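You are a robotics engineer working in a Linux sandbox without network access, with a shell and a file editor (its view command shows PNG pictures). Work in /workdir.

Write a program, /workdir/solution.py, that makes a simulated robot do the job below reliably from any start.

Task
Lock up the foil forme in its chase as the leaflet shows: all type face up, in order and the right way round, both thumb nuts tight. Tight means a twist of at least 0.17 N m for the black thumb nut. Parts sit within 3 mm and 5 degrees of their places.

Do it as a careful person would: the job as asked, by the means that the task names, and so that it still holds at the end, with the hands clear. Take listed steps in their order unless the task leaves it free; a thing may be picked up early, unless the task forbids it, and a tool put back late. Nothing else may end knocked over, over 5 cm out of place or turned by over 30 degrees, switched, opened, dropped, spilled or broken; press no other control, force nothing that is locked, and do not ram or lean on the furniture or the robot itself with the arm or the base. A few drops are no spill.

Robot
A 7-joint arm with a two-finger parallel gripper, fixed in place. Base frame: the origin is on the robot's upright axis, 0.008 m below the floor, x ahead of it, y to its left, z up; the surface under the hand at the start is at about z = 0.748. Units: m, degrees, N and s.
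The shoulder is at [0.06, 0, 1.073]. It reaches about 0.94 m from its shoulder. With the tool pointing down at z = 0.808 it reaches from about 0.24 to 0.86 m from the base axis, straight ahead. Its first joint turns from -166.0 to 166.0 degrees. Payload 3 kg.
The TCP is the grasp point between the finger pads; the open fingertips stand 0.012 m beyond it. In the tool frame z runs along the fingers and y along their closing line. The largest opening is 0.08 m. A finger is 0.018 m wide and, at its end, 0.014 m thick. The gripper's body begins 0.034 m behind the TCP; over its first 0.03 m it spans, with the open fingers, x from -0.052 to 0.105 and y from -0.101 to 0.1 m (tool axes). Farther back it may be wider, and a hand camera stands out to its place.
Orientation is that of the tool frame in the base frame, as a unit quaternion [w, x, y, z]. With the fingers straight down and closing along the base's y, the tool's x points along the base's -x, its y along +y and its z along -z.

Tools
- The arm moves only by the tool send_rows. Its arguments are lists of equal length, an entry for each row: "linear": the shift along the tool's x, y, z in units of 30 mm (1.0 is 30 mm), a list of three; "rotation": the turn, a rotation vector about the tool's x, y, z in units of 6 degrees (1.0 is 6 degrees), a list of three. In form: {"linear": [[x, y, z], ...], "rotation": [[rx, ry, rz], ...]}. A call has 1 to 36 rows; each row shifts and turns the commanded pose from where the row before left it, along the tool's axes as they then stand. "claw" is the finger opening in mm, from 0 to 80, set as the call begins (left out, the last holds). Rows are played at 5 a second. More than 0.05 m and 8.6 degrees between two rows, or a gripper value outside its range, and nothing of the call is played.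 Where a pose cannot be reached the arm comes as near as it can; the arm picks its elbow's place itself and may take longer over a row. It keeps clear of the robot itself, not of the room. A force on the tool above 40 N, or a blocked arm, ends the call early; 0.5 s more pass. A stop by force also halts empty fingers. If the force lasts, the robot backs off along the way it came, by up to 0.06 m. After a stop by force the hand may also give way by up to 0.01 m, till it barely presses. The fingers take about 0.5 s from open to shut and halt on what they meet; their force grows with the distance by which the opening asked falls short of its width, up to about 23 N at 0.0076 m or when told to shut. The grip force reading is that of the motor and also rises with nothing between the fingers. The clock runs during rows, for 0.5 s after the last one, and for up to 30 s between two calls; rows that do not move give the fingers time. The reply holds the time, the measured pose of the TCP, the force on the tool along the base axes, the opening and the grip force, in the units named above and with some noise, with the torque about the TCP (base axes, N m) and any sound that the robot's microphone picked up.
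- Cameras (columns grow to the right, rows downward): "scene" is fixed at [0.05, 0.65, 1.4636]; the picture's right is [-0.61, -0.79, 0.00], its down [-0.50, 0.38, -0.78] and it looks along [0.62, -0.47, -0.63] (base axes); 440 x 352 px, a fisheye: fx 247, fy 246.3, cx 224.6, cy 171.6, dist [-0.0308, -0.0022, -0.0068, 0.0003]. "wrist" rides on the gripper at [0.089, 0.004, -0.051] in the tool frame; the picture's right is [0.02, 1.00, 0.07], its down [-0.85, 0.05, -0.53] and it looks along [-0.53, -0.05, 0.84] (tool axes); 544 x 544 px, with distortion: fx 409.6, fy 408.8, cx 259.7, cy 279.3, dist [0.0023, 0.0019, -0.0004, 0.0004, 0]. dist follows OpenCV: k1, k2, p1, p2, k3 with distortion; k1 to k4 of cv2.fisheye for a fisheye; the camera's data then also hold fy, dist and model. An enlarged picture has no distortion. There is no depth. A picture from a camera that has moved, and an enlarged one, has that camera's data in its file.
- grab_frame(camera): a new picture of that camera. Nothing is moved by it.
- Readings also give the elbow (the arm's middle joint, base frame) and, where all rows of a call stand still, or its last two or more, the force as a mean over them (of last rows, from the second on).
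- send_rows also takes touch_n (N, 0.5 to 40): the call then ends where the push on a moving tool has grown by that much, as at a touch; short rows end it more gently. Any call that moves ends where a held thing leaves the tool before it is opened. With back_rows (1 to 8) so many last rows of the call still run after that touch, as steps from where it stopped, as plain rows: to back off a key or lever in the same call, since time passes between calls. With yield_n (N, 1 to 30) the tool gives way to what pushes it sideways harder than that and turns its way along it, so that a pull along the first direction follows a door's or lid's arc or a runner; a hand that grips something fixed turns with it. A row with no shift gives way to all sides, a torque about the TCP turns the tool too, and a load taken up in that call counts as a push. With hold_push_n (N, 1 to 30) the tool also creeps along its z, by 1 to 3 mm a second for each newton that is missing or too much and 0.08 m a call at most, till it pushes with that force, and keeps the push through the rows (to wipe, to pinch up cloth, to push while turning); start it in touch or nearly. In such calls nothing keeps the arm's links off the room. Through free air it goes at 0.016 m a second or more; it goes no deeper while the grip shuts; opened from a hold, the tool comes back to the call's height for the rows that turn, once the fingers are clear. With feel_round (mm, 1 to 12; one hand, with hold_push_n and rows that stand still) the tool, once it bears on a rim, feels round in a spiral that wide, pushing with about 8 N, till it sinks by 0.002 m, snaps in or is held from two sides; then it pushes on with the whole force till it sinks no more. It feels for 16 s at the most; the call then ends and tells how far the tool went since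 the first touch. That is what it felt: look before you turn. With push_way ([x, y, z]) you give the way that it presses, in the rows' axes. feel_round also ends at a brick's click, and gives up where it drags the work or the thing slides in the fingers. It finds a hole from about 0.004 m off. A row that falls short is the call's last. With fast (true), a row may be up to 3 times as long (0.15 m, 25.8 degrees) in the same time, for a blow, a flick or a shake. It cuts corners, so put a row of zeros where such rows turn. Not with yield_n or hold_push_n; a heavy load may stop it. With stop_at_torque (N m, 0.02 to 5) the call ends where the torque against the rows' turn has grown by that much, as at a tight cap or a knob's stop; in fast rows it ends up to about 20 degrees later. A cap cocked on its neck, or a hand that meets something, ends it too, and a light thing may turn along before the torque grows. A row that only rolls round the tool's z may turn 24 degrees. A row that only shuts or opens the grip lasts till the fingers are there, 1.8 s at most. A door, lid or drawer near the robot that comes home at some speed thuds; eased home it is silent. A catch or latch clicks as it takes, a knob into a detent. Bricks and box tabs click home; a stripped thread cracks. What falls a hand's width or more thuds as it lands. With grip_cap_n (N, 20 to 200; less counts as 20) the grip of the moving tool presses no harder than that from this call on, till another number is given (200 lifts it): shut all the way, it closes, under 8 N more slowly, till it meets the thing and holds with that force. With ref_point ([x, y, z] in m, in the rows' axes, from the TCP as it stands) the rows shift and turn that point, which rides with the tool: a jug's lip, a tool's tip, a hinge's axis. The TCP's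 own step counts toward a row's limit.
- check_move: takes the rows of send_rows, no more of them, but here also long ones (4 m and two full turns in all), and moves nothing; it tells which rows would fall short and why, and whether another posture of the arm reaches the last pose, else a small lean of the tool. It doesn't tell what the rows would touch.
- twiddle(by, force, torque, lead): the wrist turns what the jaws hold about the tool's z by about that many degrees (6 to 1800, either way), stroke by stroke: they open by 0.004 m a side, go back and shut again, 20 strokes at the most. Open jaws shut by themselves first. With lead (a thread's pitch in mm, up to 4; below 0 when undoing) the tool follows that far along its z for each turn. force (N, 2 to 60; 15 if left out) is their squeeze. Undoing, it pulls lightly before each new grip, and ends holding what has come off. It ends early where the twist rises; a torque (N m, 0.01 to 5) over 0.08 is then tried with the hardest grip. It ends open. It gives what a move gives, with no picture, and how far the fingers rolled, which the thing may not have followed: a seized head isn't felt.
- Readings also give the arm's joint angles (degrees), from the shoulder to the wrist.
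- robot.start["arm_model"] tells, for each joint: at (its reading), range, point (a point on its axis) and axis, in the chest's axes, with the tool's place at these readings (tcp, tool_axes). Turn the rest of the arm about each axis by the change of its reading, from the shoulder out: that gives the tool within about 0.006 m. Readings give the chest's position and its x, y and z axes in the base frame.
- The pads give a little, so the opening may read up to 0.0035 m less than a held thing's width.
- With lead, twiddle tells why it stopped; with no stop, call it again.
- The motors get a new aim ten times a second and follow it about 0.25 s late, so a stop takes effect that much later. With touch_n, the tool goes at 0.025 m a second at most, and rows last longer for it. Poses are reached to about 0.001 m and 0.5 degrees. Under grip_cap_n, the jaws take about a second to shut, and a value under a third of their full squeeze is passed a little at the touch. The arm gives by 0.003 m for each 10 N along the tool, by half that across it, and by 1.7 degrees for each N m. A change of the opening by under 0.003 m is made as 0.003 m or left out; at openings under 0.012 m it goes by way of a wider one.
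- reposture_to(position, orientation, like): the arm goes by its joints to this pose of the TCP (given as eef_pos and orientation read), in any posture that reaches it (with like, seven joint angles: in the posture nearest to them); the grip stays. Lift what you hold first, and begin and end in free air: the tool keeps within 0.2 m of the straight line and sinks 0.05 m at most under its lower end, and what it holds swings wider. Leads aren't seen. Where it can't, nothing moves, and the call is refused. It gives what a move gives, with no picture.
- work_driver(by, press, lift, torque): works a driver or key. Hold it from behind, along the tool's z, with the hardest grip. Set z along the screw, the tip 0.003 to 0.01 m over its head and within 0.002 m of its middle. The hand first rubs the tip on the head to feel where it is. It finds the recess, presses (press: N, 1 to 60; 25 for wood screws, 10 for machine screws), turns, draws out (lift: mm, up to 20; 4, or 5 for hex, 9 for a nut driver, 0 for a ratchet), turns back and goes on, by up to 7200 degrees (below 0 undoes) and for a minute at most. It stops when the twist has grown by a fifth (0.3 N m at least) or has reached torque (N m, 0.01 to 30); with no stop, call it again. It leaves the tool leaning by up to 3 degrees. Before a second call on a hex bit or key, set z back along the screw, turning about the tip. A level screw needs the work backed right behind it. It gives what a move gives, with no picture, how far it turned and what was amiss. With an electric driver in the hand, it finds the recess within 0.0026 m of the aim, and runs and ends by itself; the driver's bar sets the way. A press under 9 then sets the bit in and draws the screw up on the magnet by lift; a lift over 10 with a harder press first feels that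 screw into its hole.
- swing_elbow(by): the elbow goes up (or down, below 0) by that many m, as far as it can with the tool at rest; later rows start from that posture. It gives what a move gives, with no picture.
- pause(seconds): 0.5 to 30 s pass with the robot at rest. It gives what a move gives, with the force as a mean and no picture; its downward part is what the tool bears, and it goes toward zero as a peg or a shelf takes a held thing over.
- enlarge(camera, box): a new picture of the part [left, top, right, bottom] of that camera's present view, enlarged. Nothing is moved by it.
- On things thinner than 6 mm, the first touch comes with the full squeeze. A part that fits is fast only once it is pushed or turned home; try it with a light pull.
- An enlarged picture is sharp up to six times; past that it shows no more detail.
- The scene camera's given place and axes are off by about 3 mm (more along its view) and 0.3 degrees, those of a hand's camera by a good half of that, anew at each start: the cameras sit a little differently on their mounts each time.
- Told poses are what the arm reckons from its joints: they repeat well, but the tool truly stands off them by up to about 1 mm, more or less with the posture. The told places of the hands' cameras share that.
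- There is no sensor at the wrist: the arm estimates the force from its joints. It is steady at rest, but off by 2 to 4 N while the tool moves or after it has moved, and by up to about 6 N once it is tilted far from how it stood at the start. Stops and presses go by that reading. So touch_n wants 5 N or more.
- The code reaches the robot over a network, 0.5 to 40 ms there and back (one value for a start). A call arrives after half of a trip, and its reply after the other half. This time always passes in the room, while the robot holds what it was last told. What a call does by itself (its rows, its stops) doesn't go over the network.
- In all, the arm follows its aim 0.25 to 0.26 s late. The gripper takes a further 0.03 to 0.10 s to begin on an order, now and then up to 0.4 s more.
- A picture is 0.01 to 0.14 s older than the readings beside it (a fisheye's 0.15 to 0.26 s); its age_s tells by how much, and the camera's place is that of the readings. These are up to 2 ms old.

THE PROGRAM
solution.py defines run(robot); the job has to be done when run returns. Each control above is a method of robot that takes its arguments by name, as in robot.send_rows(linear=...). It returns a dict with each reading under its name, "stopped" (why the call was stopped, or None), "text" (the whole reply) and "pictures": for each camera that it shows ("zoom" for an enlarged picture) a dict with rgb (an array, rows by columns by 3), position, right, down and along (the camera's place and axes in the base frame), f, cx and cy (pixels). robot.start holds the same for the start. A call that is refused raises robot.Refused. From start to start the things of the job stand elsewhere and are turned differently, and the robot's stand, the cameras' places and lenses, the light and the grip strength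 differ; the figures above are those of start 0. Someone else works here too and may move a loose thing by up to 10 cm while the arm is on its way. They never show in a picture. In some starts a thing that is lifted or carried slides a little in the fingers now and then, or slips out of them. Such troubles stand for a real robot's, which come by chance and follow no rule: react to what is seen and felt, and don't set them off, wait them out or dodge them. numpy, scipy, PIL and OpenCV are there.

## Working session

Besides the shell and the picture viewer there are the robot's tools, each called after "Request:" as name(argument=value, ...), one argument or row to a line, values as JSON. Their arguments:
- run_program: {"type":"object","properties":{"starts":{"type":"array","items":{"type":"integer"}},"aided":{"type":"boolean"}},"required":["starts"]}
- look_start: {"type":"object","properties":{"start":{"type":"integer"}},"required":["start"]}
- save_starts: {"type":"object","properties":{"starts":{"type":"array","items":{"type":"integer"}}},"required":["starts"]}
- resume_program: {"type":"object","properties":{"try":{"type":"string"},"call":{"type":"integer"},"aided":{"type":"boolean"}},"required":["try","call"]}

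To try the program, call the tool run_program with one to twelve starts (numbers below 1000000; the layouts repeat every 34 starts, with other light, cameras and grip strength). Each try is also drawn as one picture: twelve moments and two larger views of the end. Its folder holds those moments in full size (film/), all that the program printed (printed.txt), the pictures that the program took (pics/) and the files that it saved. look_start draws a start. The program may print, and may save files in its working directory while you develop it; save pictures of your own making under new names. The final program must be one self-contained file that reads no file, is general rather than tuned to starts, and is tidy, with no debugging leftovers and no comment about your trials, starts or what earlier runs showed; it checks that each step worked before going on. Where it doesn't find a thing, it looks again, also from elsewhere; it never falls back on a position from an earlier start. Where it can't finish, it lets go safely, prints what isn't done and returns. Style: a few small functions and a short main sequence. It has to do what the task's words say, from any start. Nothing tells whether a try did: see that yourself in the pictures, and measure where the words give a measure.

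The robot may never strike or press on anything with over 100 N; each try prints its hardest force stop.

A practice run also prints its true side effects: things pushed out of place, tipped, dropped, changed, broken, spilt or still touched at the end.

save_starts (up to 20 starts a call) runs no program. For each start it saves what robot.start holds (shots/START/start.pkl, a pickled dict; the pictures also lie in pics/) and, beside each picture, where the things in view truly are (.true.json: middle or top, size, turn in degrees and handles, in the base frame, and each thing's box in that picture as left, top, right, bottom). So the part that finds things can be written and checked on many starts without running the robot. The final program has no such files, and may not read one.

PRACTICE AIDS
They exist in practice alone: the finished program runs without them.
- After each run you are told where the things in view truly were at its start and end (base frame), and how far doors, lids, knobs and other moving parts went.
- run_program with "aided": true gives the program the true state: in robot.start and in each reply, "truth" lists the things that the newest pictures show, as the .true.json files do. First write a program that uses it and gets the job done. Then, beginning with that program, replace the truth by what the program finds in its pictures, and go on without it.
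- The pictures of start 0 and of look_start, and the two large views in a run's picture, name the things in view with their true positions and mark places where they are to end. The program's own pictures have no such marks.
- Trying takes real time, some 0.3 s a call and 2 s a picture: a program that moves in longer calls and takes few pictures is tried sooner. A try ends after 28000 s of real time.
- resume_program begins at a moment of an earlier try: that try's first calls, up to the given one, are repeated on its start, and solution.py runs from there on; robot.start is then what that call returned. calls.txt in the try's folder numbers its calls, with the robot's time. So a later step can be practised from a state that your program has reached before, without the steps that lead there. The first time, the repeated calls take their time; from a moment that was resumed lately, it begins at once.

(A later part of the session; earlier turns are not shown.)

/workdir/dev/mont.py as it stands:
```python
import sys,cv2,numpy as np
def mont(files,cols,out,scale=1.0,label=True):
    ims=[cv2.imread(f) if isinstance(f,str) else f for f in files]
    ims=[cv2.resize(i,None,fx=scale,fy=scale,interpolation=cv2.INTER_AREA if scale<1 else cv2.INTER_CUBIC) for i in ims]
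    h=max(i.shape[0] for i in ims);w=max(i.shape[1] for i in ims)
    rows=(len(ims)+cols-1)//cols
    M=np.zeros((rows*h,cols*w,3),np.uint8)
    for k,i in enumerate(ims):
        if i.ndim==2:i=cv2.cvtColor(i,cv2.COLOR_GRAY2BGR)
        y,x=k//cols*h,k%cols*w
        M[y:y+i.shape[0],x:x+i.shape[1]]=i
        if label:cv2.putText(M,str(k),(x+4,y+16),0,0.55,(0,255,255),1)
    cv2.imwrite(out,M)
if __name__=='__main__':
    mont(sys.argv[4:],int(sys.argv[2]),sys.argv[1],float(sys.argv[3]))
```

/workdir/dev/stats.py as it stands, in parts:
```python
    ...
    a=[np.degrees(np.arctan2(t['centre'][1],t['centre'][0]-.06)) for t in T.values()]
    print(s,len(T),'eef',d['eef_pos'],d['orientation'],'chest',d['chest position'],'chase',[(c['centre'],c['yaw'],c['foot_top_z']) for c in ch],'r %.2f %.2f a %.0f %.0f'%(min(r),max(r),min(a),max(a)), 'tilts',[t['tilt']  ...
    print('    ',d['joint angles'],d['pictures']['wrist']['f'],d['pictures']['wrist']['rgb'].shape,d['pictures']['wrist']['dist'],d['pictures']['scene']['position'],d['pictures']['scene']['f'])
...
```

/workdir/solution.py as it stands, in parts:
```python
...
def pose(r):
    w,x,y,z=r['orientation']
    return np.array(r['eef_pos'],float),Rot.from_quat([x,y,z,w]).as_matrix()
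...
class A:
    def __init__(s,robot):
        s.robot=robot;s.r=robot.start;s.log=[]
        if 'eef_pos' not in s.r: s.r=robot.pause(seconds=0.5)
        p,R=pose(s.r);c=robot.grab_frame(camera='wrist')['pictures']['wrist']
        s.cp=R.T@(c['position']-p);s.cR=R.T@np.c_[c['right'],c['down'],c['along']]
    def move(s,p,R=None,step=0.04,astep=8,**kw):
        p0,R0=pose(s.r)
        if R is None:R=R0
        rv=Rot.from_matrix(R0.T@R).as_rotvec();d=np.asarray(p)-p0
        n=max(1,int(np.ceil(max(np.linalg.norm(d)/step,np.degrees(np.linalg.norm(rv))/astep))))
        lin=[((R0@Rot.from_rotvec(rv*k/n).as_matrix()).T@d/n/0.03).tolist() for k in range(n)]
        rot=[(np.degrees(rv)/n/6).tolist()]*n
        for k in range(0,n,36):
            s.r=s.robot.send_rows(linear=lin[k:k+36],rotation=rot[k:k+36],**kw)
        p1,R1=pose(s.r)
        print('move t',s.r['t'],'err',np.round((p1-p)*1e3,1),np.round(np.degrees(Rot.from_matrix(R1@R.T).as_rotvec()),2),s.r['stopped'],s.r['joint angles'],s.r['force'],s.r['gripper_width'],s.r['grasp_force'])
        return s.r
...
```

Request:
run_program(
  starts=[0,2,4,8,10,13],
  aided=true,
)

```text
start 0: the program ran to its end; ended at 45 s after 43 calls; force stops 0; side effects: none; picture: runs/006_start0/film.png
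truly, at the start (base frame, m): steel chase middle [0.563, 0.357, 0.761], turned -51.0 degrees; red head furniture middle [0.762, -0.006, 0.754], turned -69.0 degrees; beech reglet middle [0.795, 0.272, 0.754], turned -33.0 degrees; green furniture middle [0.221, 0.766, 0.754], turned 96.0 degrees; green furniture middle [0.522, 0.61, 0.754], turned 104.0 degrees; brass rule middle [0.428, 0.738, 0.759], turned -111.0 degrees; brass rule middle [0.499, 0.178, 0.759], turned -55.0 degrees; peace character type middle [0.277, 0.485, 0.759], turned -17.0 degrees; level character type middle [0.742, 0.191, 0.759], turned 62.0 degrees; enter character type middle [0.658, 0.187, 0.759], turned 59.0 degrees; exit character type middle [0.298, 0.573, 0.759], turned 110.0 degrees; flower ornament middle [0.357, 0.622, 0.759], turned 134.0 degrees; figure seven type middle [0.899, 0.131, 0.759], turned 159.0 degrees; figure two type middle [0.707, 0.429, 0.759], turned 149.0 degrees; figure nought type middle [0.378, 0.443, 0.759], turned -56.0 degrees; figure two type middle [0.578, 0.138, 0.759], turned 143.0 degrees
truly, at the end (base frame, m): steel chase middle [0.563, 0.357, 0.761], turned -51.0 degrees; red head furniture middle [0.762, -0.006, 0.754], turned -69.0 degrees; beech reglet middle [0.795, 0.272, 0.754], turned -33.0 degrees; green furniture middle [0.221, 0.766, 0.754], turned 96.0 degrees; green furniture middle [0.522, 0.61, 0.754], turned 104.0 degrees; brass rule middle [0.428, 0.738, 0.759], turned -111.0 degrees; brass rule middle [0.499, 0.178, 0.759], turned -55.0 degrees; peace character type middle [0.277, 0.485, 0.759], turned -17.0 degrees; level character type middle [0.742, 0.191, 0.759], turned 62.0 degrees; enter character type middle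 [0.658, 0.187, 0.759], turned 59.0 degrees; exit character type middle [0.298, 0.573, 0.759], turned 110.0 degrees; flower ornament middle [0.357, 0.622, 0.759], turned 134.0 degrees; figure two type middle [0.707, 0.429, 0.759], turned 149.0 degrees; figure nought type middle [0.378, 0.443, 0.759], turned -56.0 degrees; figure two type middle [0.578, 0.138, 0.759], turned 143.0 degrees; flower ornament middle [0.459, 0.596, 0.759], turned 157.0 degrees
move t 1.2 err [-0.6  0.2  0.2] [-0.   -0.11 -0.11] None [4.3, -24.0, 1.2, 133.2, 0.5, 70.9, 5.3] [1.2, 1.4, -0.1] 0.0799 0.0
move t 10.5 err [ 1.3 -0.7 -0.2] [-0.15 -0.01 -0.28] None [-96.3, -6.7, -3.4, 119.5, -0.6, 55.1, 0.9] [0.6, 0.8, -1.0] 0.0799 0.1
move t 13.8 err [-0.7  0.1  0. ] [0.35 0.03 0.11] None [-83.9, -6.7, 3.7, 119.3, 0.6, 55.6, -0.6] [0.3, -0.1, 0.5] 0.0799 0.1
move t 16.5 err [0.6 0.8 0. ] [-0.49  0.22 -0.14] None [-71.7, -7.1, 11.4, 119.9, 1.2, 54.8, -0.7] [-0.2, -0.3, 0.4] 0.0799 0.0
move t 19.0 err [-0.1  1.2  1.1] [ 0.07 -0.36  0.17] None [-65.2, -7.7, 24.1, 119.6, 4.4, 55.3, -3.2] [0.3, 1.6, -0.5] 0.0799 0.1
move t 22.3 err [ 1.3 -1.4 -1.2] [-0.07  0.12 -0.05] None [-57.3, -7.9, 35.7, 119.1, 5.8, 55.5, -4.2] [1.7, 0.1, 0.8] 0.0799 0.0
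move t 25.0 err [-0.   0.9 -0.1] [ 0.01 -0.17 -0.11] None [-47.8, -9.9, 45.5, 119.5, 9.1, 55.5, -6.3] [1.4, 0.7, -1.0] 0.0799 0.1
move t 27.5 err [-0.9  0.8  0.9] [-0.53  0.25 -0.02] None [-37.8, -11.9, 54.6, 118.9, 11.9, 56.8, -8.4] [0.4, 1.6, 0.0] 0.0799 0.1
move t 30.8 err [ 0.3  0.5 -0.1] [ 0.1   0.19 -0.12] None [-26.9, -15.0, 62.3, 118.8, 17.0, 57.3, -11.8] [1.2, 0.7, 0.0] 0.0799 0.0
move t 33.4 err [-0.8 -0.9 -0.6] [-0.23 -0.33 -0.05] None [-13.5, -19.9, 67.1, 118.9, 22.6, 58.5, -15.8] [1.8, 0.4, -1.1] 0.0799 0.1
move t 35.9 err [0.4 0.6 0.2] [ 0.39  0.06 -0.18] None [1.5, -24.1, 70.2, 118.4, 28.3, 60.1, -19.6] [-0.4, 0.4, 0.1] 0.0799 0.0
move t 38.4 err [ 0.2  0.1 -0.4] [-0.23 -0.4  -0.17] None [21.9, -23.1, 70.2, 118.2, 26.6, 60.3, -18.4] [0.7, 0.3, -0.9] 0.0799 0.1
move t 44.3 err [0.7 0.9 0.7] [-0.34  0.12  0.2 ] None [146.3, -7.3, -25.4, 119.1, -3.6, 55.7, 2.3] [-1.2, 1.0, 1.3] 0.0799 0.1

start 2: the program ran to its end; ended at 47 s after 43 calls; force stops 0; side effects: none; picture: runs/006_start2/film.png
truly, at the start (base frame, m): steel chase middle [0.585, 0.116, 0.76], turned -81.0 degrees; red head furniture middle [0.673, -0.25, 0.753], turned -55.0 degrees; beech reglet middle [0.542, -0.377, 0.753], turned -79.0 degrees; green furniture middle [0.666, 0.646, 0.753], turned 134.0 degrees; green furniture middle [0.515, 0.631, 0.753], turned 2.0 degrees; brass rule middle [0.681, 0.304, 0.759], turned -175.0 degrees; brass rule middle [0.463, -0.08, 0.759], turned 152.0 degrees; peace character type middle [0.703, 0.454, 0.759], turned -33.0 degrees; level character type middle [0.545, -0.172, 0.759], turned -52.0 degrees; enter character type middle [0.424, 0.354, 0.759], turned -56.0 degrees; exit character type middle [0.665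, -0.111, 0.759], turned 30.0 degrees; flower ornament middle [0.42, 0.18, 0.759], turned -166.0 degrees; figure seven type middle [0.602, 0.459, 0.759], turned -125.0 degrees; figure two type middle [0.427, -0.344, 0.759], turned 94.0 degrees; figure nought type middle [0.477, -0.146, 0.759], turned 16.0 degrees; figure two type middle [0.533, 0.373, 0.759], turned 152.0 degrees
truly, at the end (base frame, m): steel chase middle [0.585, 0.116, 0.76], turned -81.0 degrees; red head furniture middle [0.673, -0.25, 0.753], turned -55.0 degrees; beech reglet middle [0.542, -0.377, 0.753], turned -79.0 degrees; green furniture middle [0.666, 0.646, 0.753], turned 134.0 degrees; green furniture middle [0.515, 0.631, 0.753], turned 2.0 degrees; brass rule middle [0.681, 0.304, 0.759], turned -175.0 degrees; brass rule middle [0.463, -0.08, 0.759], turned 152.0 degrees; peace character type middle [0.703, 0.454, 0.759], turned -33.0 degrees; level character type middle [0.545, -0.172, 0.759], turned -52.0 degrees; enter character type middle [0.424, 0.354, 0.759], turned -56.0 degrees; exit character type middle [0.665, -0.111, 0.759], turned 30.0 degrees; flower ornament middle [0.42, 0.18, 0.759], turned -166.0 degrees; figure seven type middle [0.602, 0.459, 0.759], turned -125.0 degrees; figure two type middle [0.427, -0.344, 0.759], turned 94.0 degrees; figure nought type middle [0.477, -0.146, 0.759], turned 16.0 degrees; figure two type middle [0.533, 0.373, 0.759], turned 152.0 degrees
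move t 1.1 err [0.8 0.2 0.6] [0. 0. 0.] None [62.3, -30.8, 2.2, 138.6, 1.2, 72.0, 63.8] [0.1, -0.7, -1.7] 0.08 0.1
move t 14.5 err [-1.3  0.2 -0.1] [ 0.15 -0.31  0.16] None [-96.0, -6.6, -4.1, 119.3, -0.2, 55.5, -0.1] [-0.1, -1.1, 1.0] 0.08 0.1
move t 17.3 err [ 1.3 -1.1 -1.5] [ 0.24  0.22 -0.31] None [-83.5, -6.4, 3.5, 119.3, 0.1, 55.3, 0.3] [-1.5, 0.1, -0.6] 0.08 0.0
move t 19.8 err [-0.3 -0.1 -0.2] [-0.02  0.06 -0.35] None [-77.1, -7.0, 16.5, 119.5, 2.4, 55.3, -1.4] [-2.6, -0.3, 0.1] 0.08 0.1
move t 22.6 err [-0.9  0.8 -0.3] [-0.19 -0.01  0.38] None [-65.1, -7.7, 24.1, 119.8, 4.0, 55.1, -3.2] [-1.0, 0.9, -1.4] 0.08 0.0
move t 25.1 err [0.6 0.4 0.3] [-0.22  0.04  0.07] None [-57.9, -8.4, 36.3, 119.3, 6.2, 55.6, -4.4] [-1.3, -1.9, -2.7] 0.08 0.2
move t 27.6 err [-0.   0.2 -0.1] [ 0.14 -0.05 -0.22] None [-45.2, -9.4, 43.0, 119.4, 8.4, 55.7, -5.6] [-0.5, -0.7, -0.3] 0.08 0.0
move t 30.1 err [-0.7 -0.1  0.6] [-0.05  0.1   0.15] None [-35.8, -11.7, 52.7, 119.3, 11.8, 56.3, -8.4] [0.1, 0.6, -3.2] 0.08 0.0
move t 32.6 err [-0.7  0.4 -0.9] [-0.13 -0.27  0.09] None [-26.9, -15.6, 62.3, 119.2, 17.2, 57.0, -12.2] [-1.2, -0.5, 0.6] 0.08 0.0
move t 35.3 err [-0.3 -0.3  0. ] [-0.07  0.29  0.01] None [-14.1, -19.8, 67.5, 118.5, 23.0, 59.0, -16.2] [-2.8, -0.5, -2.0] 0.08 0.0
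move t 37.8 err [ 0.2 -0.7  0.3] [-0.3  -0.4   0.08] None [1.3, -24.2, 70.4, 118.2, 27.6, 60.6, -19.4] [0.0, 0.3, 0.9] 0.08 0.0
move t 40.5 err [-1.4 -0.1  0.4] [ 0.07 -0.05 -0.13] None [22.1, -23.5, 69.9, 118.3, 27.2, 60.1, -18.8] [0.7, -0.4, -1.2] 0.08 0.0
move t 45.6 err [ 0.7 -0.7  0.5] [ 0.15 -0.18  0.3 ] None [149.2, -7.9, -27.9, 119.6, -4.9, 55.4, 3.1] [-1.5, -0.7, -1.5] 0.08 0.0

start 4: the program ran to its end; ended at 44 s after 43 calls; force stops 0; side effects: none; picture: runs/006_start4/film.png
truly, at the start (base frame, m): steel chase middle [0.609, 0.376, 0.751], turned -77.0 degrees; red head furniture middle [0.74, 0.164, 0.744], turned 165.0 degrees; beech reglet middle [0.491, 0.828, 0.744], turned 173.0 degrees; green furniture middle [0.738, 0.628, 0.744], turned -32.0 degrees; green furniture middle [0.796, -0.108, 0.744], turned -149.0 degrees; brass rule middle [0.632, 0.626, 0.749], turned -70.0 degrees; brass rule middle [0.756, 0.401, 0.749], turned -62.0 degrees; peace character type middle [0.711, 0.556, 0.749], turned -137.0 degrees; level character type middle [0.464, 0.727, 0.749], turned -167.0 degrees; enter character type middle [0.656, 0.733, 0.749], turned 31.0 degrees; exit character type middle [0.796, 0.049, 0.749], turned -156.0 degrees; flower ornament middle [0.525, 0.64, 0.749], turned -22.0 degrees; figure seven type middle [0.468, 0.594, 0.749], turned 10.0 degrees; figure two type middle [0.593, -0.033, 0.749], turned 41.0 degrees; figure nought type middle [0.62, 0.202, 0.749], turned 106.0 degrees; figure two type middle [0.562, 0.193, 0.749], turned -4.0 degrees
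truly, at the end (base frame, m): steel chase middle [0.609, 0.376, 0.751], turned -77.0 degrees; red head furniture middle [0.74, 0.164, 0.744], turned 165.0 degrees; beech reglet middle [0.491, 0.828, 0.744], turned 173.0 degrees; green furniture middle [0.738, 0.628, 0.744], turned -32.0 degrees; green furniture middle [0.796, -0.108, 0.744], turned -149.0 degrees; brass rule middle [0.632, 0.626, 0.749], turned -70.0 degrees; brass rule middle [0.756, 0.401, 0.749], turned -62.0 degrees; peace character type middle [0.711, 0.556, 0.749], turned -137.0 degrees; level character type middle [0.464, 0.727, 0.749], turned -167.0 degrees; enter character type middle [0.656, 0.733, 0.749], turned 31.0 degrees; exit character type middle [0.796, 0.049, 0.749], turned -156.0 degrees; flower ornament middle [0.525, 0.64, 0.749], turned -22.0 degrees; figure seven type middle [0.468, 0.594, 0.749], turned 10.0 degrees; figure two type middle [0.593, -0.033, 0.749], turned 41.0 degrees; figure nought type middle [0.62, 0.202, 0.749], turned 106.0 degrees; figure two type middle [0.562, 0.193, 0.749], turned -4.0 degrees
move t 1.1 err [-0.8 -0.6  0.7] [ 0.   -0.11  0.  ] None [5.4, -38.9, 0.4, 144.4, 0.2, 74.4, 5.6] [0.9, 0.4, -2.0] 0.08 0.0
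move t 10.8 err [-0.6 -0.2  0. ] [ 0.12  0.24 -0.06] None [-97.5, -6.6, -2.3, 119.3, -0.8, 55.5, 0.5] [0.4, 0.5, -1.4] 0.08 0.3
move t 13.3 err [0.7 0.1 0.3] [-0.01  0.33  0.16] None [-84.9, -6.7, 4.9, 119.3, 0.3, 55.4, -0.3] [-0.6, 1.8, 0.0] 0.08 0.1
move t 15.8 err [0.7 0.6 0.8] [ 0.07 -0.36  0.2 ] None [-72.7, -7.0, 12.1, 119.5, 2.3, 55.2, -1.7] [0.2, 0.8, -1.0] 0.08 0.0
move t 18.4 err [ 0.   0.6 -0.4] [-0.15 -0.05 -0.23] None [-66.5, -7.7, 25.5, 119.7, 4.1, 55.1, -2.6] [-0.6, 0.7, -0.6] 0.08 0.1
move t 20.9 err [-0.5  0.4  0.2] [-0.12  0.14  0.41] None [-54.3, -8.1, 32.9, 119.4, 5.5, 55.6, -4.2] [-0.3, -0.4, -0.9] 0.08 0.1
move t 23.7 err [1.2 0.7 0.8] [ 0.11 -0.06  0.01] None [-46.1, -9.2, 43.9, 119.0, 8.3, 55.9, -5.8] [-0.6, 0.7, -1.8] 0.08 0.1
move t 26.9 err [ 0.2 -0.5 -1.5] [-0.24  0.07 -0.23] None [-37.2, -11.6, 54.0, 119.3, 11.8, 56.1, -8.2] [-0.2, 1.3, -1.7] 0.08 0.0
move t 29.5 err [-0.5  0.   1. ] [-0.31 -0.09  0.08] None [-25.8, -15.0, 61.3, 118.9, 16.4, 57.3, -11.6] [1.5, -0.2, -0.7] 0.08 0.1
move t 32.1 err [-1.2 -0.5  0.9] [ 0.09 -0.03  0.25] None [-13.9, -20.3, 67.2, 118.8, 23.5, 58.9, -16.6] [0.4, 0.5, -0.3] 0.08 0.1
move t 35.4 err [-0.   0.7 -0.3] [-0.2  -0.16  0.03] None [0.5, -24.4, 71.0, 117.9, 28.2, 60.9, -19.6] [1.6, 0.7, -0.5] 0.08 0.1
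move t 37.9 err [ 0.2 -0.8 -0.2] [ 0.07 -0.07  0.03] None [23.6, -22.3, 68.9, 118.6, 25.8, 59.6, -18.1] [0.6, 1.0, 0.7] 0.08 0.1
move t 43.0 err [-0.4 -0.4  0.3] [ 0.21 -0.07  0.15] None [148.2, -7.7, -26.9, 119.5, -4.7, 55.4, 3.2] [1.6, 1.6, -0.7] 0.08 0.0

start 8: the program ran to its end; ended at 46 s after 43 calls; force stops 0; side effects: none; picture: runs/006_start8/film.png
truly, at the start (base frame, m): steel chase middle [0.584, 0.452, 0.758], turned 23.0 degrees; red head furniture middle [0.862, 0.213, 0.751], turned -38.0 degrees; beech reglet middle [0.201, 0.768, 0.751], turned -105.0 degrees; green furniture middle [0.511, 0.649, 0.751], turned 128.0 degrees; green furniture middle [0.697, 0.112, 0.751], turned 102.0 degrees; brass rule middle [0.374, 0.648, 0.757], turned -32.0 degrees; brass rule middle [0.813, -0.013, 0.757], turned 86.0 degrees; peace character type middle [0.189, 0.627, 0.757], turned -59.0 degrees; level character type middle [0.669, 0.265, 0.757], turned 112.0 degrees; enter character type middle [0.734, 0.347, 0.757], turned 14.0 degrees; exit character type middle [0.277, 0.584, 0.757], turned 132.0 degrees; flower ornament middle [0.261, 0.453, 0.757], turned -21.0 degrees; figure seven type middle [0.772, 0.199, 0.757], turned -142.0 degrees; figure two type middle [0.553, 0.212, 0.757], turned 151.0 degrees; figure nought type middle [0.345, 0.448, 0.757], turned 124.0 degrees; figure two type middle [0.311, 0.478, 0.757], turned -158.0 degrees
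truly, at the end (base frame, m): steel chase middle [0.584, 0.452, 0.758], turned 23.0 degrees; red head furniture middle [0.862, 0.213, 0.751], turned -38.0 degrees; beech reglet middle [0.201, 0.768, 0.751], turned -105.0 degrees; green furniture middle [0.511, 0.649, 0.751], turned 128.0 degrees; green furniture middle [0.697, 0.112, 0.751], turned 102.0 degrees; brass rule middle [0.374, 0.648, 0.757], turned -32.0 degrees; brass rule middle [0.813, -0.013, 0.757], turned 86.0 degrees; peace character type middle [0.189, 0.627, 0.757], turned -59.0 degrees; level character type middle [0.669, 0.265, 0.757], turned 112.0 degrees; enter character type middle [0.734, 0.347, 0.757], turned 14.0 degrees; exit character type middle [0.277, 0.584, 0.757], turned 132.0 degrees; flower ornament middle [0.261, 0.453, 0.757], turned -21.0 degrees; figure seven type middle [0.772, 0.199, 0.757], turned -142.0 degrees; figure two type middle [0.553, 0.212, 0.757], turned 151.0 degrees; figure nought type middle [0.345, 0.448, 0.757], turned 124.0 degrees; figure two type middle [0.311, 0.478, 0.757], turned -158.0 degrees
move t 1.1 err [-0.5  0.   0.3] [0. 0. 0.] None [50.3, -10.7, 1.5, 120.3, 0.3, 70.4, 51.7] [0.7, -0.5, 0.1] 0.0801 0.1
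move t 13.2 err [-0.9  0.6 -0.9] [0.11 0.09 0.12] None [-95.5, -6.7, -4.4, 119.5, -0.8, 55.3, 0.3] [-0.5, -2.0, 0.5] 0.0801 0.0
move t 15.8 err [ 0.3 -1.5  0.8] [ 0.08  0.21 -0.31] None [-83.0, -6.5, 2.9, 119.1, 0.1, 55.5, 0.2] [-0.4, -2.4, 1.8] 0.0801 0.2
move t 18.4 err [0.5 0.1 0.4] [0.1  0.15 0.16] None [-75.8, -6.9, 15.3, 119.3, 2.3, 55.5, -1.7] [-0.9, -0.8, 0.7] 0.0801 0.0
move t 21.0 err [ 0.9 -0.  -0.4] [ 0.14  0.09 -0.11] None [-64.0, -7.2, 23.1, 119.2, 3.6, 55.5, -2.4] [-0.4, -1.8, 1.4] 0.0801 0.0
move t 23.6 err [-0.5  0.  -0.2] [-0.66  0.1  -0.11] None [-56.4, -8.4, 34.9, 119.6, 5.4, 55.3, -3.8] [-1.0, -1.0, 0.2] 0.0801 0.0
move t 26.1 err [-1.1  1.2  0.6] [-0.14  0.18  0.22] None [-47.9, -10.0, 45.6, 119.3, 9.0, 56.1, -6.6] [0.0, -0.1, -0.1] 0.0801 0.0
move t 28.8 err [-0.4 -0.3  1. ] [0.21 0.02 0.06] None [-37.6, -12.2, 54.1, 119.3, 12.9, 56.4, -9.1] [0.4, -0.8, 1.4] 0.0801 0.1
move t 31.4 err [-0.1  0.5 -1. ] [-0.44 -0.38 -0.06] None [-26.5, -15.2, 62.1, 119.1, 16.4, 56.9, -11.5] [-0.8, 0.0, 0.3] 0.0801 0.1
move t 33.9 err [-0.2 -0.2  0.9] [-0.15 -0.01 -0.18] None [-14.1, -20.1, 67.5, 118.6, 22.9, 59.0, -15.9] [1.4, -1.2, 0.2] 0.0801 0.0
move t 36.5 err [-0.5  0.2  0.1] [-0.2  -0.17  0.11] None [0.6, -24.8, 70.9, 118.0, 28.5, 61.0, -19.9] [0.7, -0.9, 0.7] 0.0801 0.1
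move t 39.8 err [0.7 1.2 0.2] [-0.03  0.03 -0.21] None [22.8, -21.9, 69.6, 118.2, 25.6, 59.7, -17.8] [-0.7, -0.3, -1.3] 0.0801 0.0
move t 44.9 err [-0.5 -1.2 -0.8] [0.1  0.01 0.  ] None [146.8, -7.7, -25.6, 119.8, -4.3, 55.1, 3.2] [0.7, -0.5, 0.3] 0.0801 0.0

start 10: the program ran to its end; ended at 44 s after 43 calls; force stops 0; side effects: none; picture: runs/006_start10/film.png
truly, at the start (base frame, m): steel chase middle [0.431, -0.348, 0.747], turned -45.0 degrees; red head furniture middle [0.726, -0.222, 0.74], turned -125.0 degrees; beech reglet middle [0.751, -0.094, 0.74], turned -56.0 degrees; green furniture middle [0.292, -0.558, 0.74], turned 43.0 degrees; green furniture middle [0.135, -0.658, 0.74], turned 136.0 degrees; brass rule middle [0.655, -0.152, 0.746], turned -39.0 degrees; brass rule middle [0.392, -0.623, 0.746], turned -166.0 degrees; peace character type middle [0.659, -0.029, 0.746], turned 171.0 degrees; level character type middle [0.538, -0.073, 0.746], turned -58.0 degrees; enter character type middle [0.276, -0.499, 0.746], turned 153.0 degrees; exit character type middle [0.278, -0.651, 0.746], turned -53.0 degrees; flower ornament middle [0.466, -0.143, 0.746], turned -131.0 degrees; figure seven type middle [0.55, -0.153, 0.746], turned 134.0 degrees; figure two type middle [0.172, -0.549, 0.746], turned -115.0 degrees; figure nought type middle [0.092, -0.549, 0.746], turned 28.0 degrees; figure two type middle [0.643, -0.205, 0.746], turned -129.0 degrees
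truly, at the end (base frame, m): steel chase middle [0.431, -0.348, 0.747], turned -45.0 degrees; red head furniture middle [0.726, -0.222, 0.74], turned -125.0 degrees; beech reglet middle [0.751, -0.094, 0.74], turned -56.0 degrees; green furniture middle [0.292, -0.558, 0.74], turned 43.0 degrees; green furniture middle [0.135, -0.658, 0.74], turned 136.0 degrees; brass rule middle [0.655, -0.152, 0.746], turned -39.0 degrees; brass rule middle [0.392, -0.623, 0.746], turned -166.0 degrees; peace character type middle [0.659, -0.029, 0.746], turned 171.0 degrees; level character type middle [0.538, -0.073, 0.746], turned -58.0 degrees; enter character type middle [0.276, -0.499, 0.746], turned 153.0 degrees; exit character type middle [0.278, -0.651, 0.746], turned -53.0 degrees; flower ornament middle [0.466, -0.143, 0.746], turned -131.0 degrees; figure seven type middle [0.55, -0.153, 0.746], turned 134.0 degrees; figure two type middle [0.172, -0.549, 0.746], turned -115.0 degrees; figure nought type middle [0.092, -0.549, 0.746], turned 28.0 degrees; figure two type middle [0.643, -0.205, 0.746], turned -129.0 degrees
move t 1.4 err [-1.  -0.7  0.2] [ 0.   -0.11  0.  ] None [-2.2, -23.0, -1.0, 132.3, -0.4, 70.7, -3.0] [-0.4, -0.7, -2.3] 0.08 0.1
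move t 11.2 err [-0.9  0.8 -0.7] [ 0.03  0.15 -0.21] None [-96.0, -6.9, -3.9, 119.7, -0.7, 55.2, 0.5] [1.1, -0.8, -1.0] 0.08 0.0
move t 13.7 err [ 1.  -1.1  0.5] [ 0.08  0.21 -0.31] None [-83.4, -6.6, 3.4, 119.1, 0.2, 55.5, 0.2] [-0.3, -1.7, -0.3] 0.08 0.0
move t 17.0 err [-1.   1.1  1.2] [-0.12 -0.26  0.03] None [-76.2, -7.4, 15.4, 119.8, 2.8, 55.1, -2.0] [0.2, -2.0, -3.2] 0.08 0.0
move t 19.6 err [-0.2  0.8 -0.1] [-0.38  0.04 -0.04] None [-64.3, -7.6, 23.4, 119.7, 3.5, 55.1, -2.4] [-0.1, -2.6, -2.5] 0.08 0.1
move t 22.9 err [ 1.5 -0.2  0.8] [ 0.37 -0.19 -0.34] None [-56.5, -8.1, 34.9, 119.1, 6.3, 55.5, -4.0] [0.8, -1.8, 0.0] 0.08 0.0
move t 25.4 err [-0.1  0.7 -0.8] [-0.34  0.29 -0.04] None [-47.9, -9.6, 45.7, 119.2, 8.3, 56.0, -5.9] [-0.1, -4.1, -0.6] 0.08 0.1
move t 27.9 err [-0.3 -0.   0.3] [ 0.   -0.13  0.04] None [-37.8, -12.2, 54.4, 119.4, 12.6, 56.1, -8.9] [0.5, -3.6, -0.2] 0.08 0.2
move t 30.5 err [-0.6 -0.6  0.3] [-0.31 -0.09  0.08] None [-26.2, -15.3, 61.6, 119.1, 16.7, 57.2, -12.0] [0.1, -1.3, -0.7] 0.08 0.0
move t 33.0 err [-0.3  0.4  1. ] [-0.21  0.09 -0.07] None [-13.4, -19.1, 67.2, 118.3, 22.0, 58.9, -15.2] [0.8, -0.4, 0.5] 0.08 0.1
move t 35.6 err [-0.   0.5 -0.2] [ 0.02 -0.43  0.08] None [0.7, -24.8, 70.9, 118.2, 28.4, 60.5, -20.0] [-0.4, -1.4, -0.6] 0.08 0.0
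move t 38.3 err [-0.6  0.   0.2] [ 0.15 -0.13 -0.14] None [23.2, -22.3, 69.3, 118.4, 25.8, 59.7, -17.9] [0.8, 0.3, -0.4] 0.08 0.1
move t 43.4 err [-0.6 -0.4  0.1] [0.07 0.15 0.18] None [146.2, -7.5, -25.1, 119.5, -4.0, 55.2, 2.7] [0.8, -0.7, -1.3] 0.08 0.0

start 13: the program ran to its end; ended at 48 s after 43 calls; force stops 0; side effects: none; picture: runs/006_start13/film.png
truly, at the start (base frame, m): steel chase middle [0.552, 0.473, 0.748], turned 128.0 degrees; red head furniture middle [0.77, 0.254, 0.741], turned -84.0 degrees; beech reglet middle [0.291, 0.83, 0.741], turned 124.0 degrees; green furniture middle [0.171, 0.787, 0.741], turned 42.0 degrees; green furniture middle [0.773, -0.022, 0.741], turned -3.0 degrees; brass rule middle [0.427, 0.773, 0.747], turned -73.0 degrees; brass rule middle [0.66, 0.274, 0.747], turned 143.0 degrees; peace character type middle [0.38, 0.278, 0.747], turned -123.0 degrees; level character type middle [0.212, 0.57, 0.747], turned -123.0 degrees; enter character type middle [0.351, 0.586, 0.747], turned 28.0 degrees; exit character type middle [0.735, 0.164, 0.747], turned -174.0 degrees; flower ornament middle [0.474, 0.096, 0.747], turned 86.0 degrees; figure seven type middle [0.251, 0.619, 0.747], turned -71.0 degrees; figure two type middle [0.3, 0.71, 0.747], turned -80.0 degrees; figure nought type middle [0.565, 0.143, 0.747], turned -89.0 degrees; figure two type middle [0.315, 0.517, 0.747], turned -126.0 degrees
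truly, at the end (base frame, m): steel chase middle [0.552, 0.473, 0.748], turned 128.0 degrees; red head furniture middle [0.77, 0.254, 0.741], turned -84.0 degrees; beech reglet middle [0.291, 0.83, 0.741], turned 124.0 degrees; green furniture middle [0.171, 0.787, 0.741], turned 42.0 degrees; green furniture middle [0.773, -0.022, 0.741], turned -3.0 degrees; brass rule middle [0.427, 0.773, 0.747], turned -73.0 degrees; brass rule middle [0.66, 0.274, 0.747], turned 143.0 degrees; peace character type middle [0.38, 0.278, 0.747], turned -123.0 degrees; level character type middle [0.212, 0.57, 0.747], turned -123.0 degrees; enter character type middle [0.351, 0.586, 0.747], turned 28.0 degrees; exit character type middle [0.735, 0.164, 0.747], turned -174.0 degrees; flower ornament middle [0.474, 0.096, 0.747], turned 86.0 degrees; figure seven type middle [0.251, 0.619, 0.747], turned -71.0 degrees; figure two type middle [0.3, 0.71, 0.747], turned -80.0 degrees; figure nought type middle [0.565, 0.143, 0.747], turned -89.0 degrees; figure two type middle [0.315, 0.517, 0.747], turned -126.0 degrees
move t 1.0 err [ 0.3 -0.2  0.6] [0.   0.   0.11] None [76.5, -4.2, 1.3, 113.2, 0.1, 71.1, 77.6] [-1.9, 0.0, 0.1] 0.0799 0.1
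move t 14.0 err [ 0.6 -0.4  0.1] [ 0.1  -0.07  0.13] None [-94.5, -6.7, -5.2, 119.4, -0.8, 55.4, 0.6] [-0.2, 0.6, -0.5] 0.0799 0.1
move t 16.8 err [ 0.7 -0.5  0. ] [ 0.    0.29 -0.25] None [-82.2, -6.7, 2.3, 119.4, -0.2, 55.3, 0.4] [0.4, -0.2, -1.0] 0.0799 0.1
move t 19.4 err [0.7 0.2 0.8] [ 0.12 -0.15 -0.33] None [-75.5, -7.0, 14.9, 119.3, 2.5, 55.4, -1.4] [-1.0, 0.9, 1.0] 0.0799 0.0
move t 22.0 err [ 0.9 -0.3 -0.2] [-0.36  0.03 -0.25] None [-63.7, -7.2, 22.9, 119.4, 3.2, 55.1, -1.9] [-0.3, -0.1, 0.4] 0.0799 0.0
move t 24.7 err [-0.6 -0.1  0.4] [-0.04 -0.22  0.21] None [-56.0, -8.5, 34.4, 119.6, 6.2, 55.2, -4.6] [-1.4, -0.7, 0.3] 0.0799 0.1
move t 27.3 err [-0.1  0.9  0.1] [-0.33  0.29 -0.15] None [-47.3, -9.5, 45.1, 119.1, 8.2, 56.1, -5.5] [-0.3, 0.0, 0.9] 0.0799 0.0
move t 30.1 err [-1.1 -0.4  0.7] [0.07 0.12 0.05] None [-36.9, -12.0, 53.6, 119.3, 12.5, 56.5, -8.8] [0.1, -0.7, -0.1] 0.0799 0.1
move t 33.0 err [0.3 0.4 0.2] [ 0.03  0.04 -0.14] None [-25.9, -14.7, 61.4, 118.9, 16.5, 57.1, -11.5] [-0.3, -0.6, 1.0] 0.0799 0.0
move t 35.6 err [-0.2  1.  -0.3] [-0.15 -0.28  0.06] None [-14.5, -20.0, 68.0, 118.5, 22.8, 58.7, -16.0] [0.6, -0.5, -0.2] 0.0799 0.1
move t 38.2 err [-0.1  0.2  0.2] [ 0.07  0.07 -0.03] None [1.2, -24.3, 70.4, 118.2, 28.4, 60.5, -19.7] [-0.3, -0.6, 0.8] 0.0799 0.0
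move t 41.3 err [-0.7  0.  -1.1] [-0.01 -0.16  0.02] None [29.6, -17.2, 65.1, 118.9, 19.5, 57.7, -13.6] [-0.1, -2.9, 0.7] 0.0799 0.0
move t 47.1 err [ 0.8 -0.5 -0.5] [ 0.36 -0.29  0.22] None [149.4, -7.9, -28.1, 119.8, -5.2, 55.2, 3.4] [-0.9, -0.7, 0.3] 0.0799 0.0
```

```bash
cd /workdir; ls runs; python3 dev/mont.py v/m.png 4 0.8 $(ls runs/*_start4/pics/*wrist.png | tail -12)
```

```text
002_start0
003_start0
004_start0
005_start0
006_start0
006_start10
006_start13
006_start2
006_start4
006_start8
```

View /workdir/v/m.png

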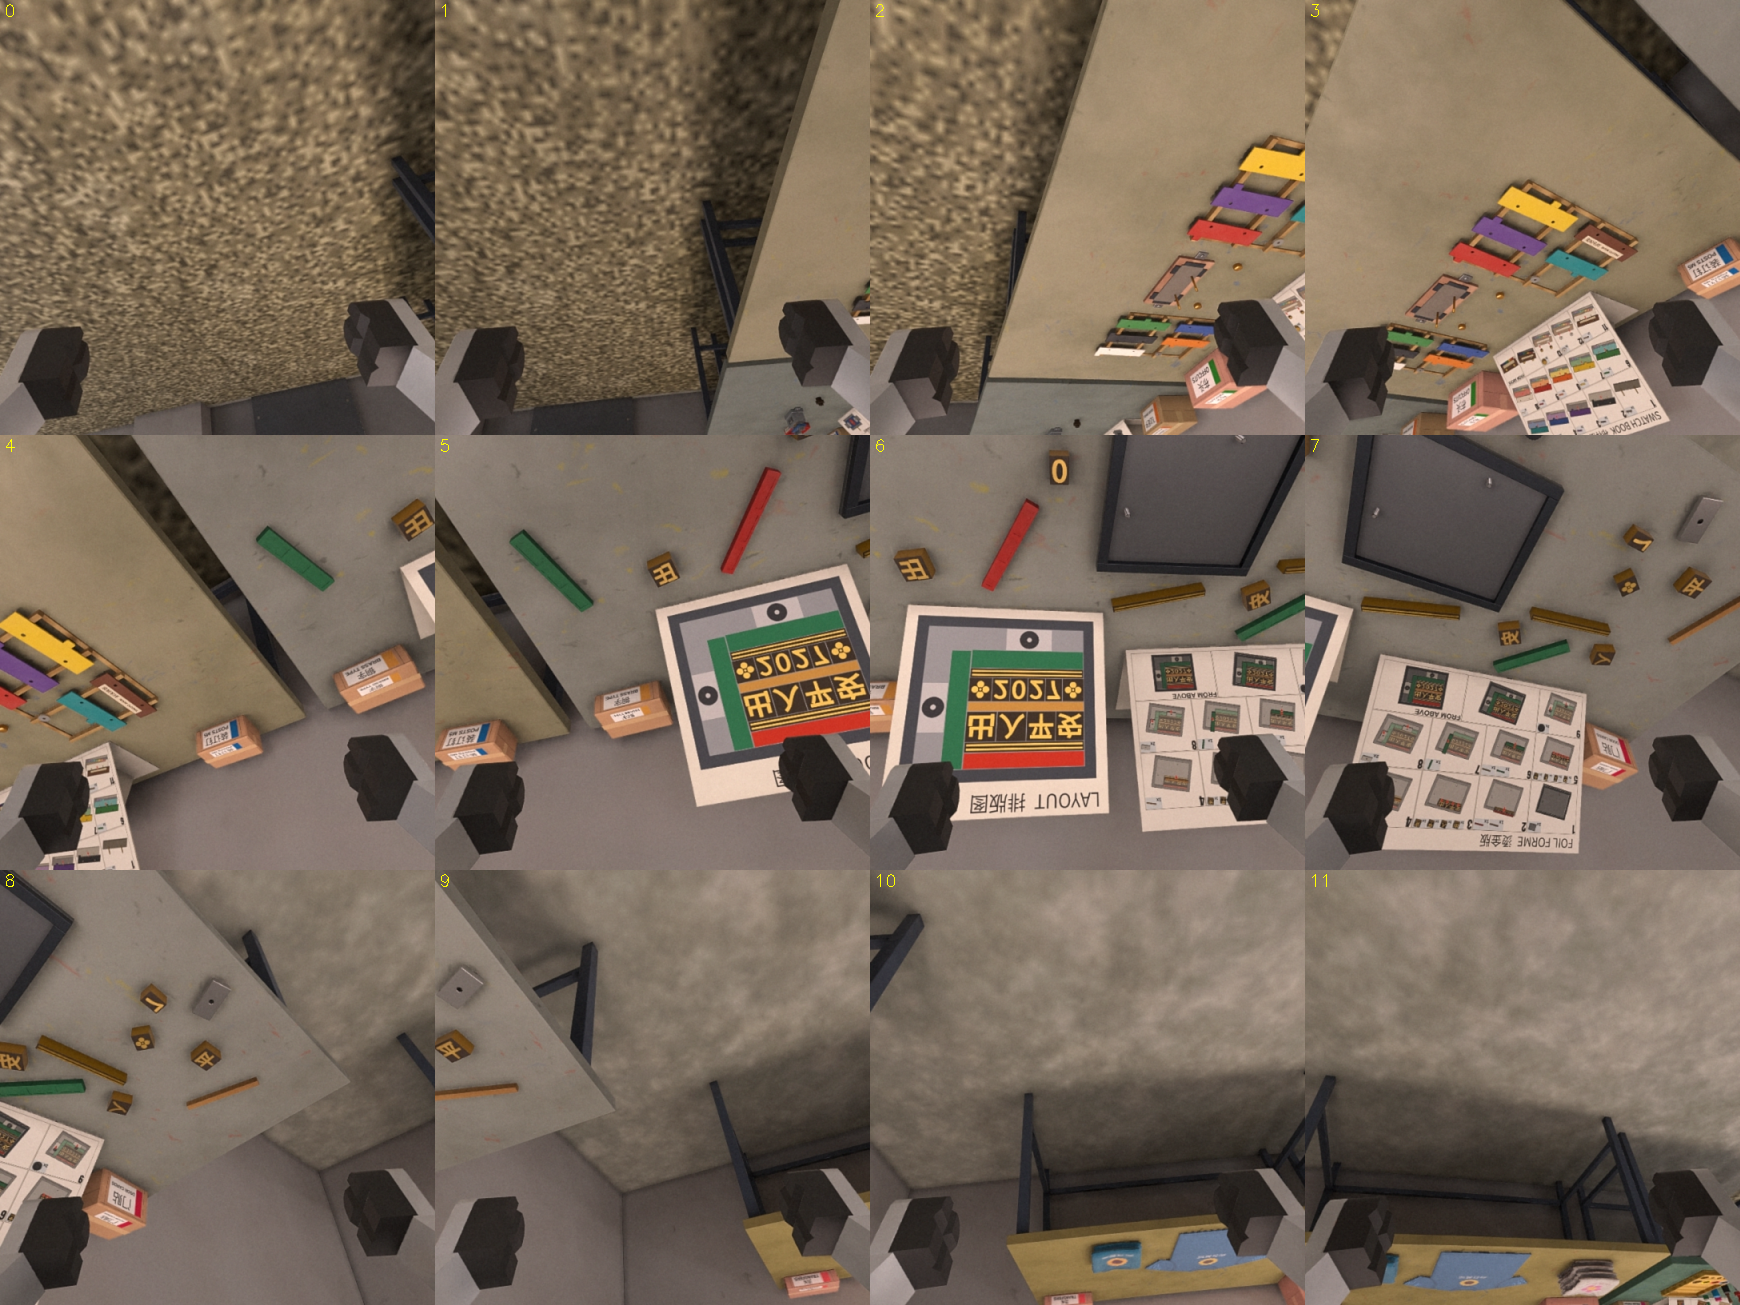

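```bash
cd /workdir
mkdir -p src; cat > src/a_head.py <<'E'
"""Sets the foil forme in its chase, step by step as on the leaflet, and locks it up.

Lengths are in m and angles in degrees, unless a name or comment says otherwise.
"""
import itertools
from dataclasses import dataclass, replace

import cv2
import numpy as np
from scipy import ndimage
from scipy.optimize import least_squares
from scipy.spatial.transform import Rotation

MM = 0.001
UP = np.array([0.0, 0.0, 1.0])


class Trouble(Exception):
    """A step did not work."""


# ---------------------------------------------------------------- geometry

def unit(v):
    return v / np.linalg.norm(v, axis=-1, keepdims=True)


def wrap(angle, period=360.0):
    return (angle + period / 2) % period - period / 2


def turn(axis, angle):
    return Rotation.from_euler(axis, angle, degrees=True).as_matrix()


def heading(v):
    return np.degrees(np.arctan2(v[1], v[0]))


def level(angle):
    """The level unit vector with this heading."""
    return np.array([np.cos(np.radians(angle)), np.sin(np.radians(angle)), 0.0])


def tool_down(yaw, tilt=0.0):
    """Fingers down and camera looking toward yaw; tilt swings the fingertips that way."""
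    return turn("z", yaw) @ turn("y", 180.0 - tilt)


E
cat > src/c_arm.py <<'E'
# ---------------------------------------------------------------- the arm

class Arm:
    """Straight moves, reach and pictures from the hand camera."""

    def __init__(self, robot):
        self.robot = robot
        self.state = robot.pause(seconds=0.5)
        self.shoulder = np.array(self.state["chest position"]) + [0.06, 0.0, 0.0]
        self.camera_error = np.zeros(6)
        self.lens = robot.grab_frame(camera="wrist")["pictures"]["wrist"]
        view = View(self.lens, self.camera_error)
        self.mount = self.rot.T @ (view.eye - self.pos), self.rot.T @ view.axes

    @property
    def pos(self):
        return np.array(self.state["eef_pos"])

    @property
    def rot(self):
        return Rotation.from_quat(np.roll(self.state["orientation"], -1)).as_matrix()

    @property
    def gap(self):
        return self.state["gripper_width"]

    def wrist(self, pos, rot):
        """The last joint's angle and the shoulder-to-wrist distance that a tool pose needs."""
        x, y, z = (self.shoulder - pos) @ rot
        roll = wrap(45.0 - heading((x, y))) - 45.0
        return roll, np.hypot(np.hypot(x, y) - 0.088, z + 0.207)

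    def reaches(self, pos, rot, spare=8.0):
        roll, stretch = self.wrist(pos, rot)
        return -209.0 + spare < roll < 119.0 - spare and stretch < 0.716

    def play(self, poses, **options):
        """Plays the poses as rows. True if a touch or a force stopped them."""
        linear, rotation = [], []
        for (p0, r0), (p1, r1) in zip([(self.pos, self.rot)] + poses, poses):
            linear.append(((p1 - p0) @ r0 / 0.03).tolist())
            rotation.append((Rotation.from_matrix(r0.T @ r1).as_rotvec(degrees=True) / 6).tolist())
        for k in range(0, len(poses), 36):
            self.state = self.robot.send_rows(linear=linear[k:k + 36], rotation=rotation[k:k + 36], **options)
            if self.state["stopped"]:
                return True
        return False

    def move(self, pos, rot=None, step=0.03, **options):
        """Goes straight to a pose and settles there. True if it was stopped on the way."""
        p0, r0 = self.pos, self.rot
        rot = r0 if rot is None else rot
        lean = Rotation.align_vectors([rot[:, 2]], [r0[:, 2]])[0]
        spin = heading(((lean.as_matrix() @ r0).T @ rot)[:, 0])
        spin += 360.0 * round((self.wrist(pos, rot)[0] - self.wrist(p0, r0)[0] - spin) / 360.0)
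        length = np.linalg.norm(pos - p0)
        angle = np.hypot(spin, np.degrees(lean.magnitude()))
        # The arm lands best from a short last row, but skips rows of about a millimetre.
        last = 1.0 / max(length / 0.0026, angle / 1.5, 1.0)
        rows = int(np.ceil(max(length / step, angle / 8.0) * (1.0 - last)))
        shares = list(np.linspace(0.0, 1.0 - last, rows + 1)[1:]) + [1.0] * 3
        return self.play([(p0 + (pos - p0) * s, (lean ** s).as_matrix() @ r0 @ turn("z", spin * s))
                          for s in shares], **options)

    def swing(self, pos, rot):
        """Goes through free air to a pose, and takes the elbow-up posture there."""
        like = [heading(pos - self.shoulder), 15.0, 0.0, 110.0, 0.0, 60.0, self.wrist(pos, rot)[0]]
        try:
            self.state = self.robot.reposture_to(
                position=pos.tolist(), orientation=np.roll(Rotation.from_matrix(rot).as_quat(), 1).tolist(),
                like=[float(angle) for angle in like])
        except self.robot.Refused:
            self.move(pos, rot)
        self.state = self.robot.pause(seconds=0.5)

    def claw(self, gap):
        self.play([(self.pos, self.rot)] * 4, claw=float(np.clip(gap / MM, 0.0, 80.0)))

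    def camera_pose(self, eye, yaw, pitch):
        """The tool pose that puts the camera at eye, looking pitch from straight down toward yaw."""
        own_pitch = np.degrees(np.arctan2(-self.mount[1][0, 2], self.mount[1][2, 2]))
        rot = tool_down(yaw, pitch - own_pitch)
        return eye - rot @ self.mount[0], rot

    def look(self, points=None):
        """A picture from the hand; with points, an enlarged one of the region around them."""
        if points is None:
            return View(self.robot.grab_frame(camera="wrist")["pictures"]["wrist"], self.camera_error)
        axes = self.rot @ self.mount[1]
        now = dict(self.lens, position=self.pos + self.rot @ self.mount[0],
                   right=axes[:, 0], down=axes[:, 1], along=axes[:, 2])
        size = len(self.lens["rgb"])
        pixels = np.clip(View(now, self.camera_error).project(points), 0, size)
        half = np.clip(np.ptp(pixels, axis=0).max() / 2, size / 12, size / 2)
        middle = np.clip((pixels.min(0) + pixels.max(0)) / 2, half, size - half)
        box = [int(round(edge)) for edge in (*(middle - half), *(middle + half))]
        return View(self.robot.enlarge(camera="wrist", box=box)["pictures"]["zoom"], self.camera_error)


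E
cat > src/b1_view.py <<'E'
# ---------------------------------------------------------------- pictures

class View:
    """A picture with its camera; error is the mount's turn (rad) and shift in the camera's axes."""

    def __init__(self, picture, error):
        self.picture = picture
        self.rgb = picture["rgb"].astype(np.float32)
        self.focus = np.array([picture["f"], picture.get("fy", picture["f"])])
        self.centre = np.array([picture["cx"], picture["cy"]])
        self.dist = np.array(picture.get("dist", np.zeros(5)), float)
        self.told = Rotation.from_matrix(np.c_[picture["right"], picture["down"], picture["along"]])
        self.correct(error)

    def correct(self, error):
        self.eye = picture_eye = np.array(self.picture["position"]) + self.told.apply(error[3:])
        self.axes = (self.told * Rotation.from_rotvec(error[:3])).as_matrix()

    def project(self, points):
        local = (points - self.eye) @ self.axes
        depth = np.maximum(local[..., 2], 0.01)
        x, y = np.clip(local[..., 0] / depth, -1.2, 1.2), np.clip(local[..., 1] / depth, -1.2, 1.2)
        k1, k2, p1, p2, k3 = self.dist
        r = x * x + y * y
        gain = 1 + r * (k1 + r * (k2 + r * k3))
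        bent = (x * gain + 2 * p1 * x * y + p2 * (r + 2 * x * x), y * gain + 2 * p2 * x * y + p1 * (r + 2 * y * y))
        return np.stack(bent, -1) * self.focus + self.centre

    def rays(self, pixels):
        flat = cv2.undistortPoints(((pixels - self.centre) / self.focus)[None], np.eye(3), self.dist).reshape(-1, 2)
        return unit(np.c_[flat, np.ones(len(flat))] @ self.axes.T)


E
cat > dev/collect.py <<'E'
import json
def run(robot):
    T=robot.start['truth'];log=[]
    arm=Arm(robot)
    n=[1]
    def look(tag,pts=None):
        v=arm.look(pts);log.append(dict(tag=tag,pic=v.picture,pos=arm.pos,rot=arm.rot,gap=arm.gap,q=arm.state['joint angles']))
    ch=[t for t in T if 'chase' in t['name']][0];c=np.array(ch['centre']);tz=ch['foot_top_z'][0];c[2]=tz
    az=heading(c-arm.shoulder);S=arm.shoulder*[1,1,0]
    arm.move(arm.pos*[1,1,0]+1.12*UP)
    for r,h,pitch,azs in((.42,.44,15,range(-60,61,20)),(.62,.42,18,range(60,-61,-20))):
        for a in azs:
            arm.swing(*arm.camera_pose(S+r*level(az+a)+(tz+h)*UP,az+a,pitch));look('survey')
    for yaw,pitch,d in((0,5,.30),(-80,25,.29),(0,40,.3),(80,25,.29),(170,15,.30)):
        eye=c-level(az+yaw)*d*np.sin(np.radians(pitch))+UP*d*np.cos(np.radians(pitch))
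        p,R=arm.camera_pose(eye,az+yaw,pitch+4)
        if arm.reaches(p,R):
            arm.swing(p,R);look('calib')
    arm.swing(c+.25*UP,tool_down(az));look('chase');arm.move(c+.12*UP);look('chase');arm.claw(0)
    arm.move(c+.032*UP);arm.move(c+.010*UP,step=.001,touch_n=6)
    log.append(dict(tag='touch',pos=arm.pos,rot=arm.rot,stopped=arm.state['stopped']))
    arm.move(c+.12*UP);arm.claw(.08)
    for t in sorted(T[1:],key=lambda t:heading(np.array(t['centre'])-S)):
        p=np.array(t['centre']);a=heading(p-S)
        R=tool_down(a+np.clip(wrap(t['yaw']-a,90),-30,30))
        if arm.reaches(p+.12*UP,R):
            arm.move(p+.12*UP,R);h=t['size'][0]/2+.02
            look('near '+t['name'],p+np.array([[h,h,0],[-h,h,0],[h,-h,0],[-h,-h,0]])@R.T)
    import pickle;pickle.dump((T,log),open('log.pkl','wb'))
E
cat src/a_head.py src/b1_view.py src/c_arm.py dev/collect.py > solution.py; python3 -c "
exec(open('solution.py').read())
print(tool_down(0).round(2),tool_down(0,20).round(2))"
```

```text
[[-1.  0.  0.]
 [ 0.  1.  0.]
 [-0.  0. -1.]] [[-0.94  0.    0.34]
 [ 0.    1.    0.  ]
 [-0.34  0.   -0.94]]
```

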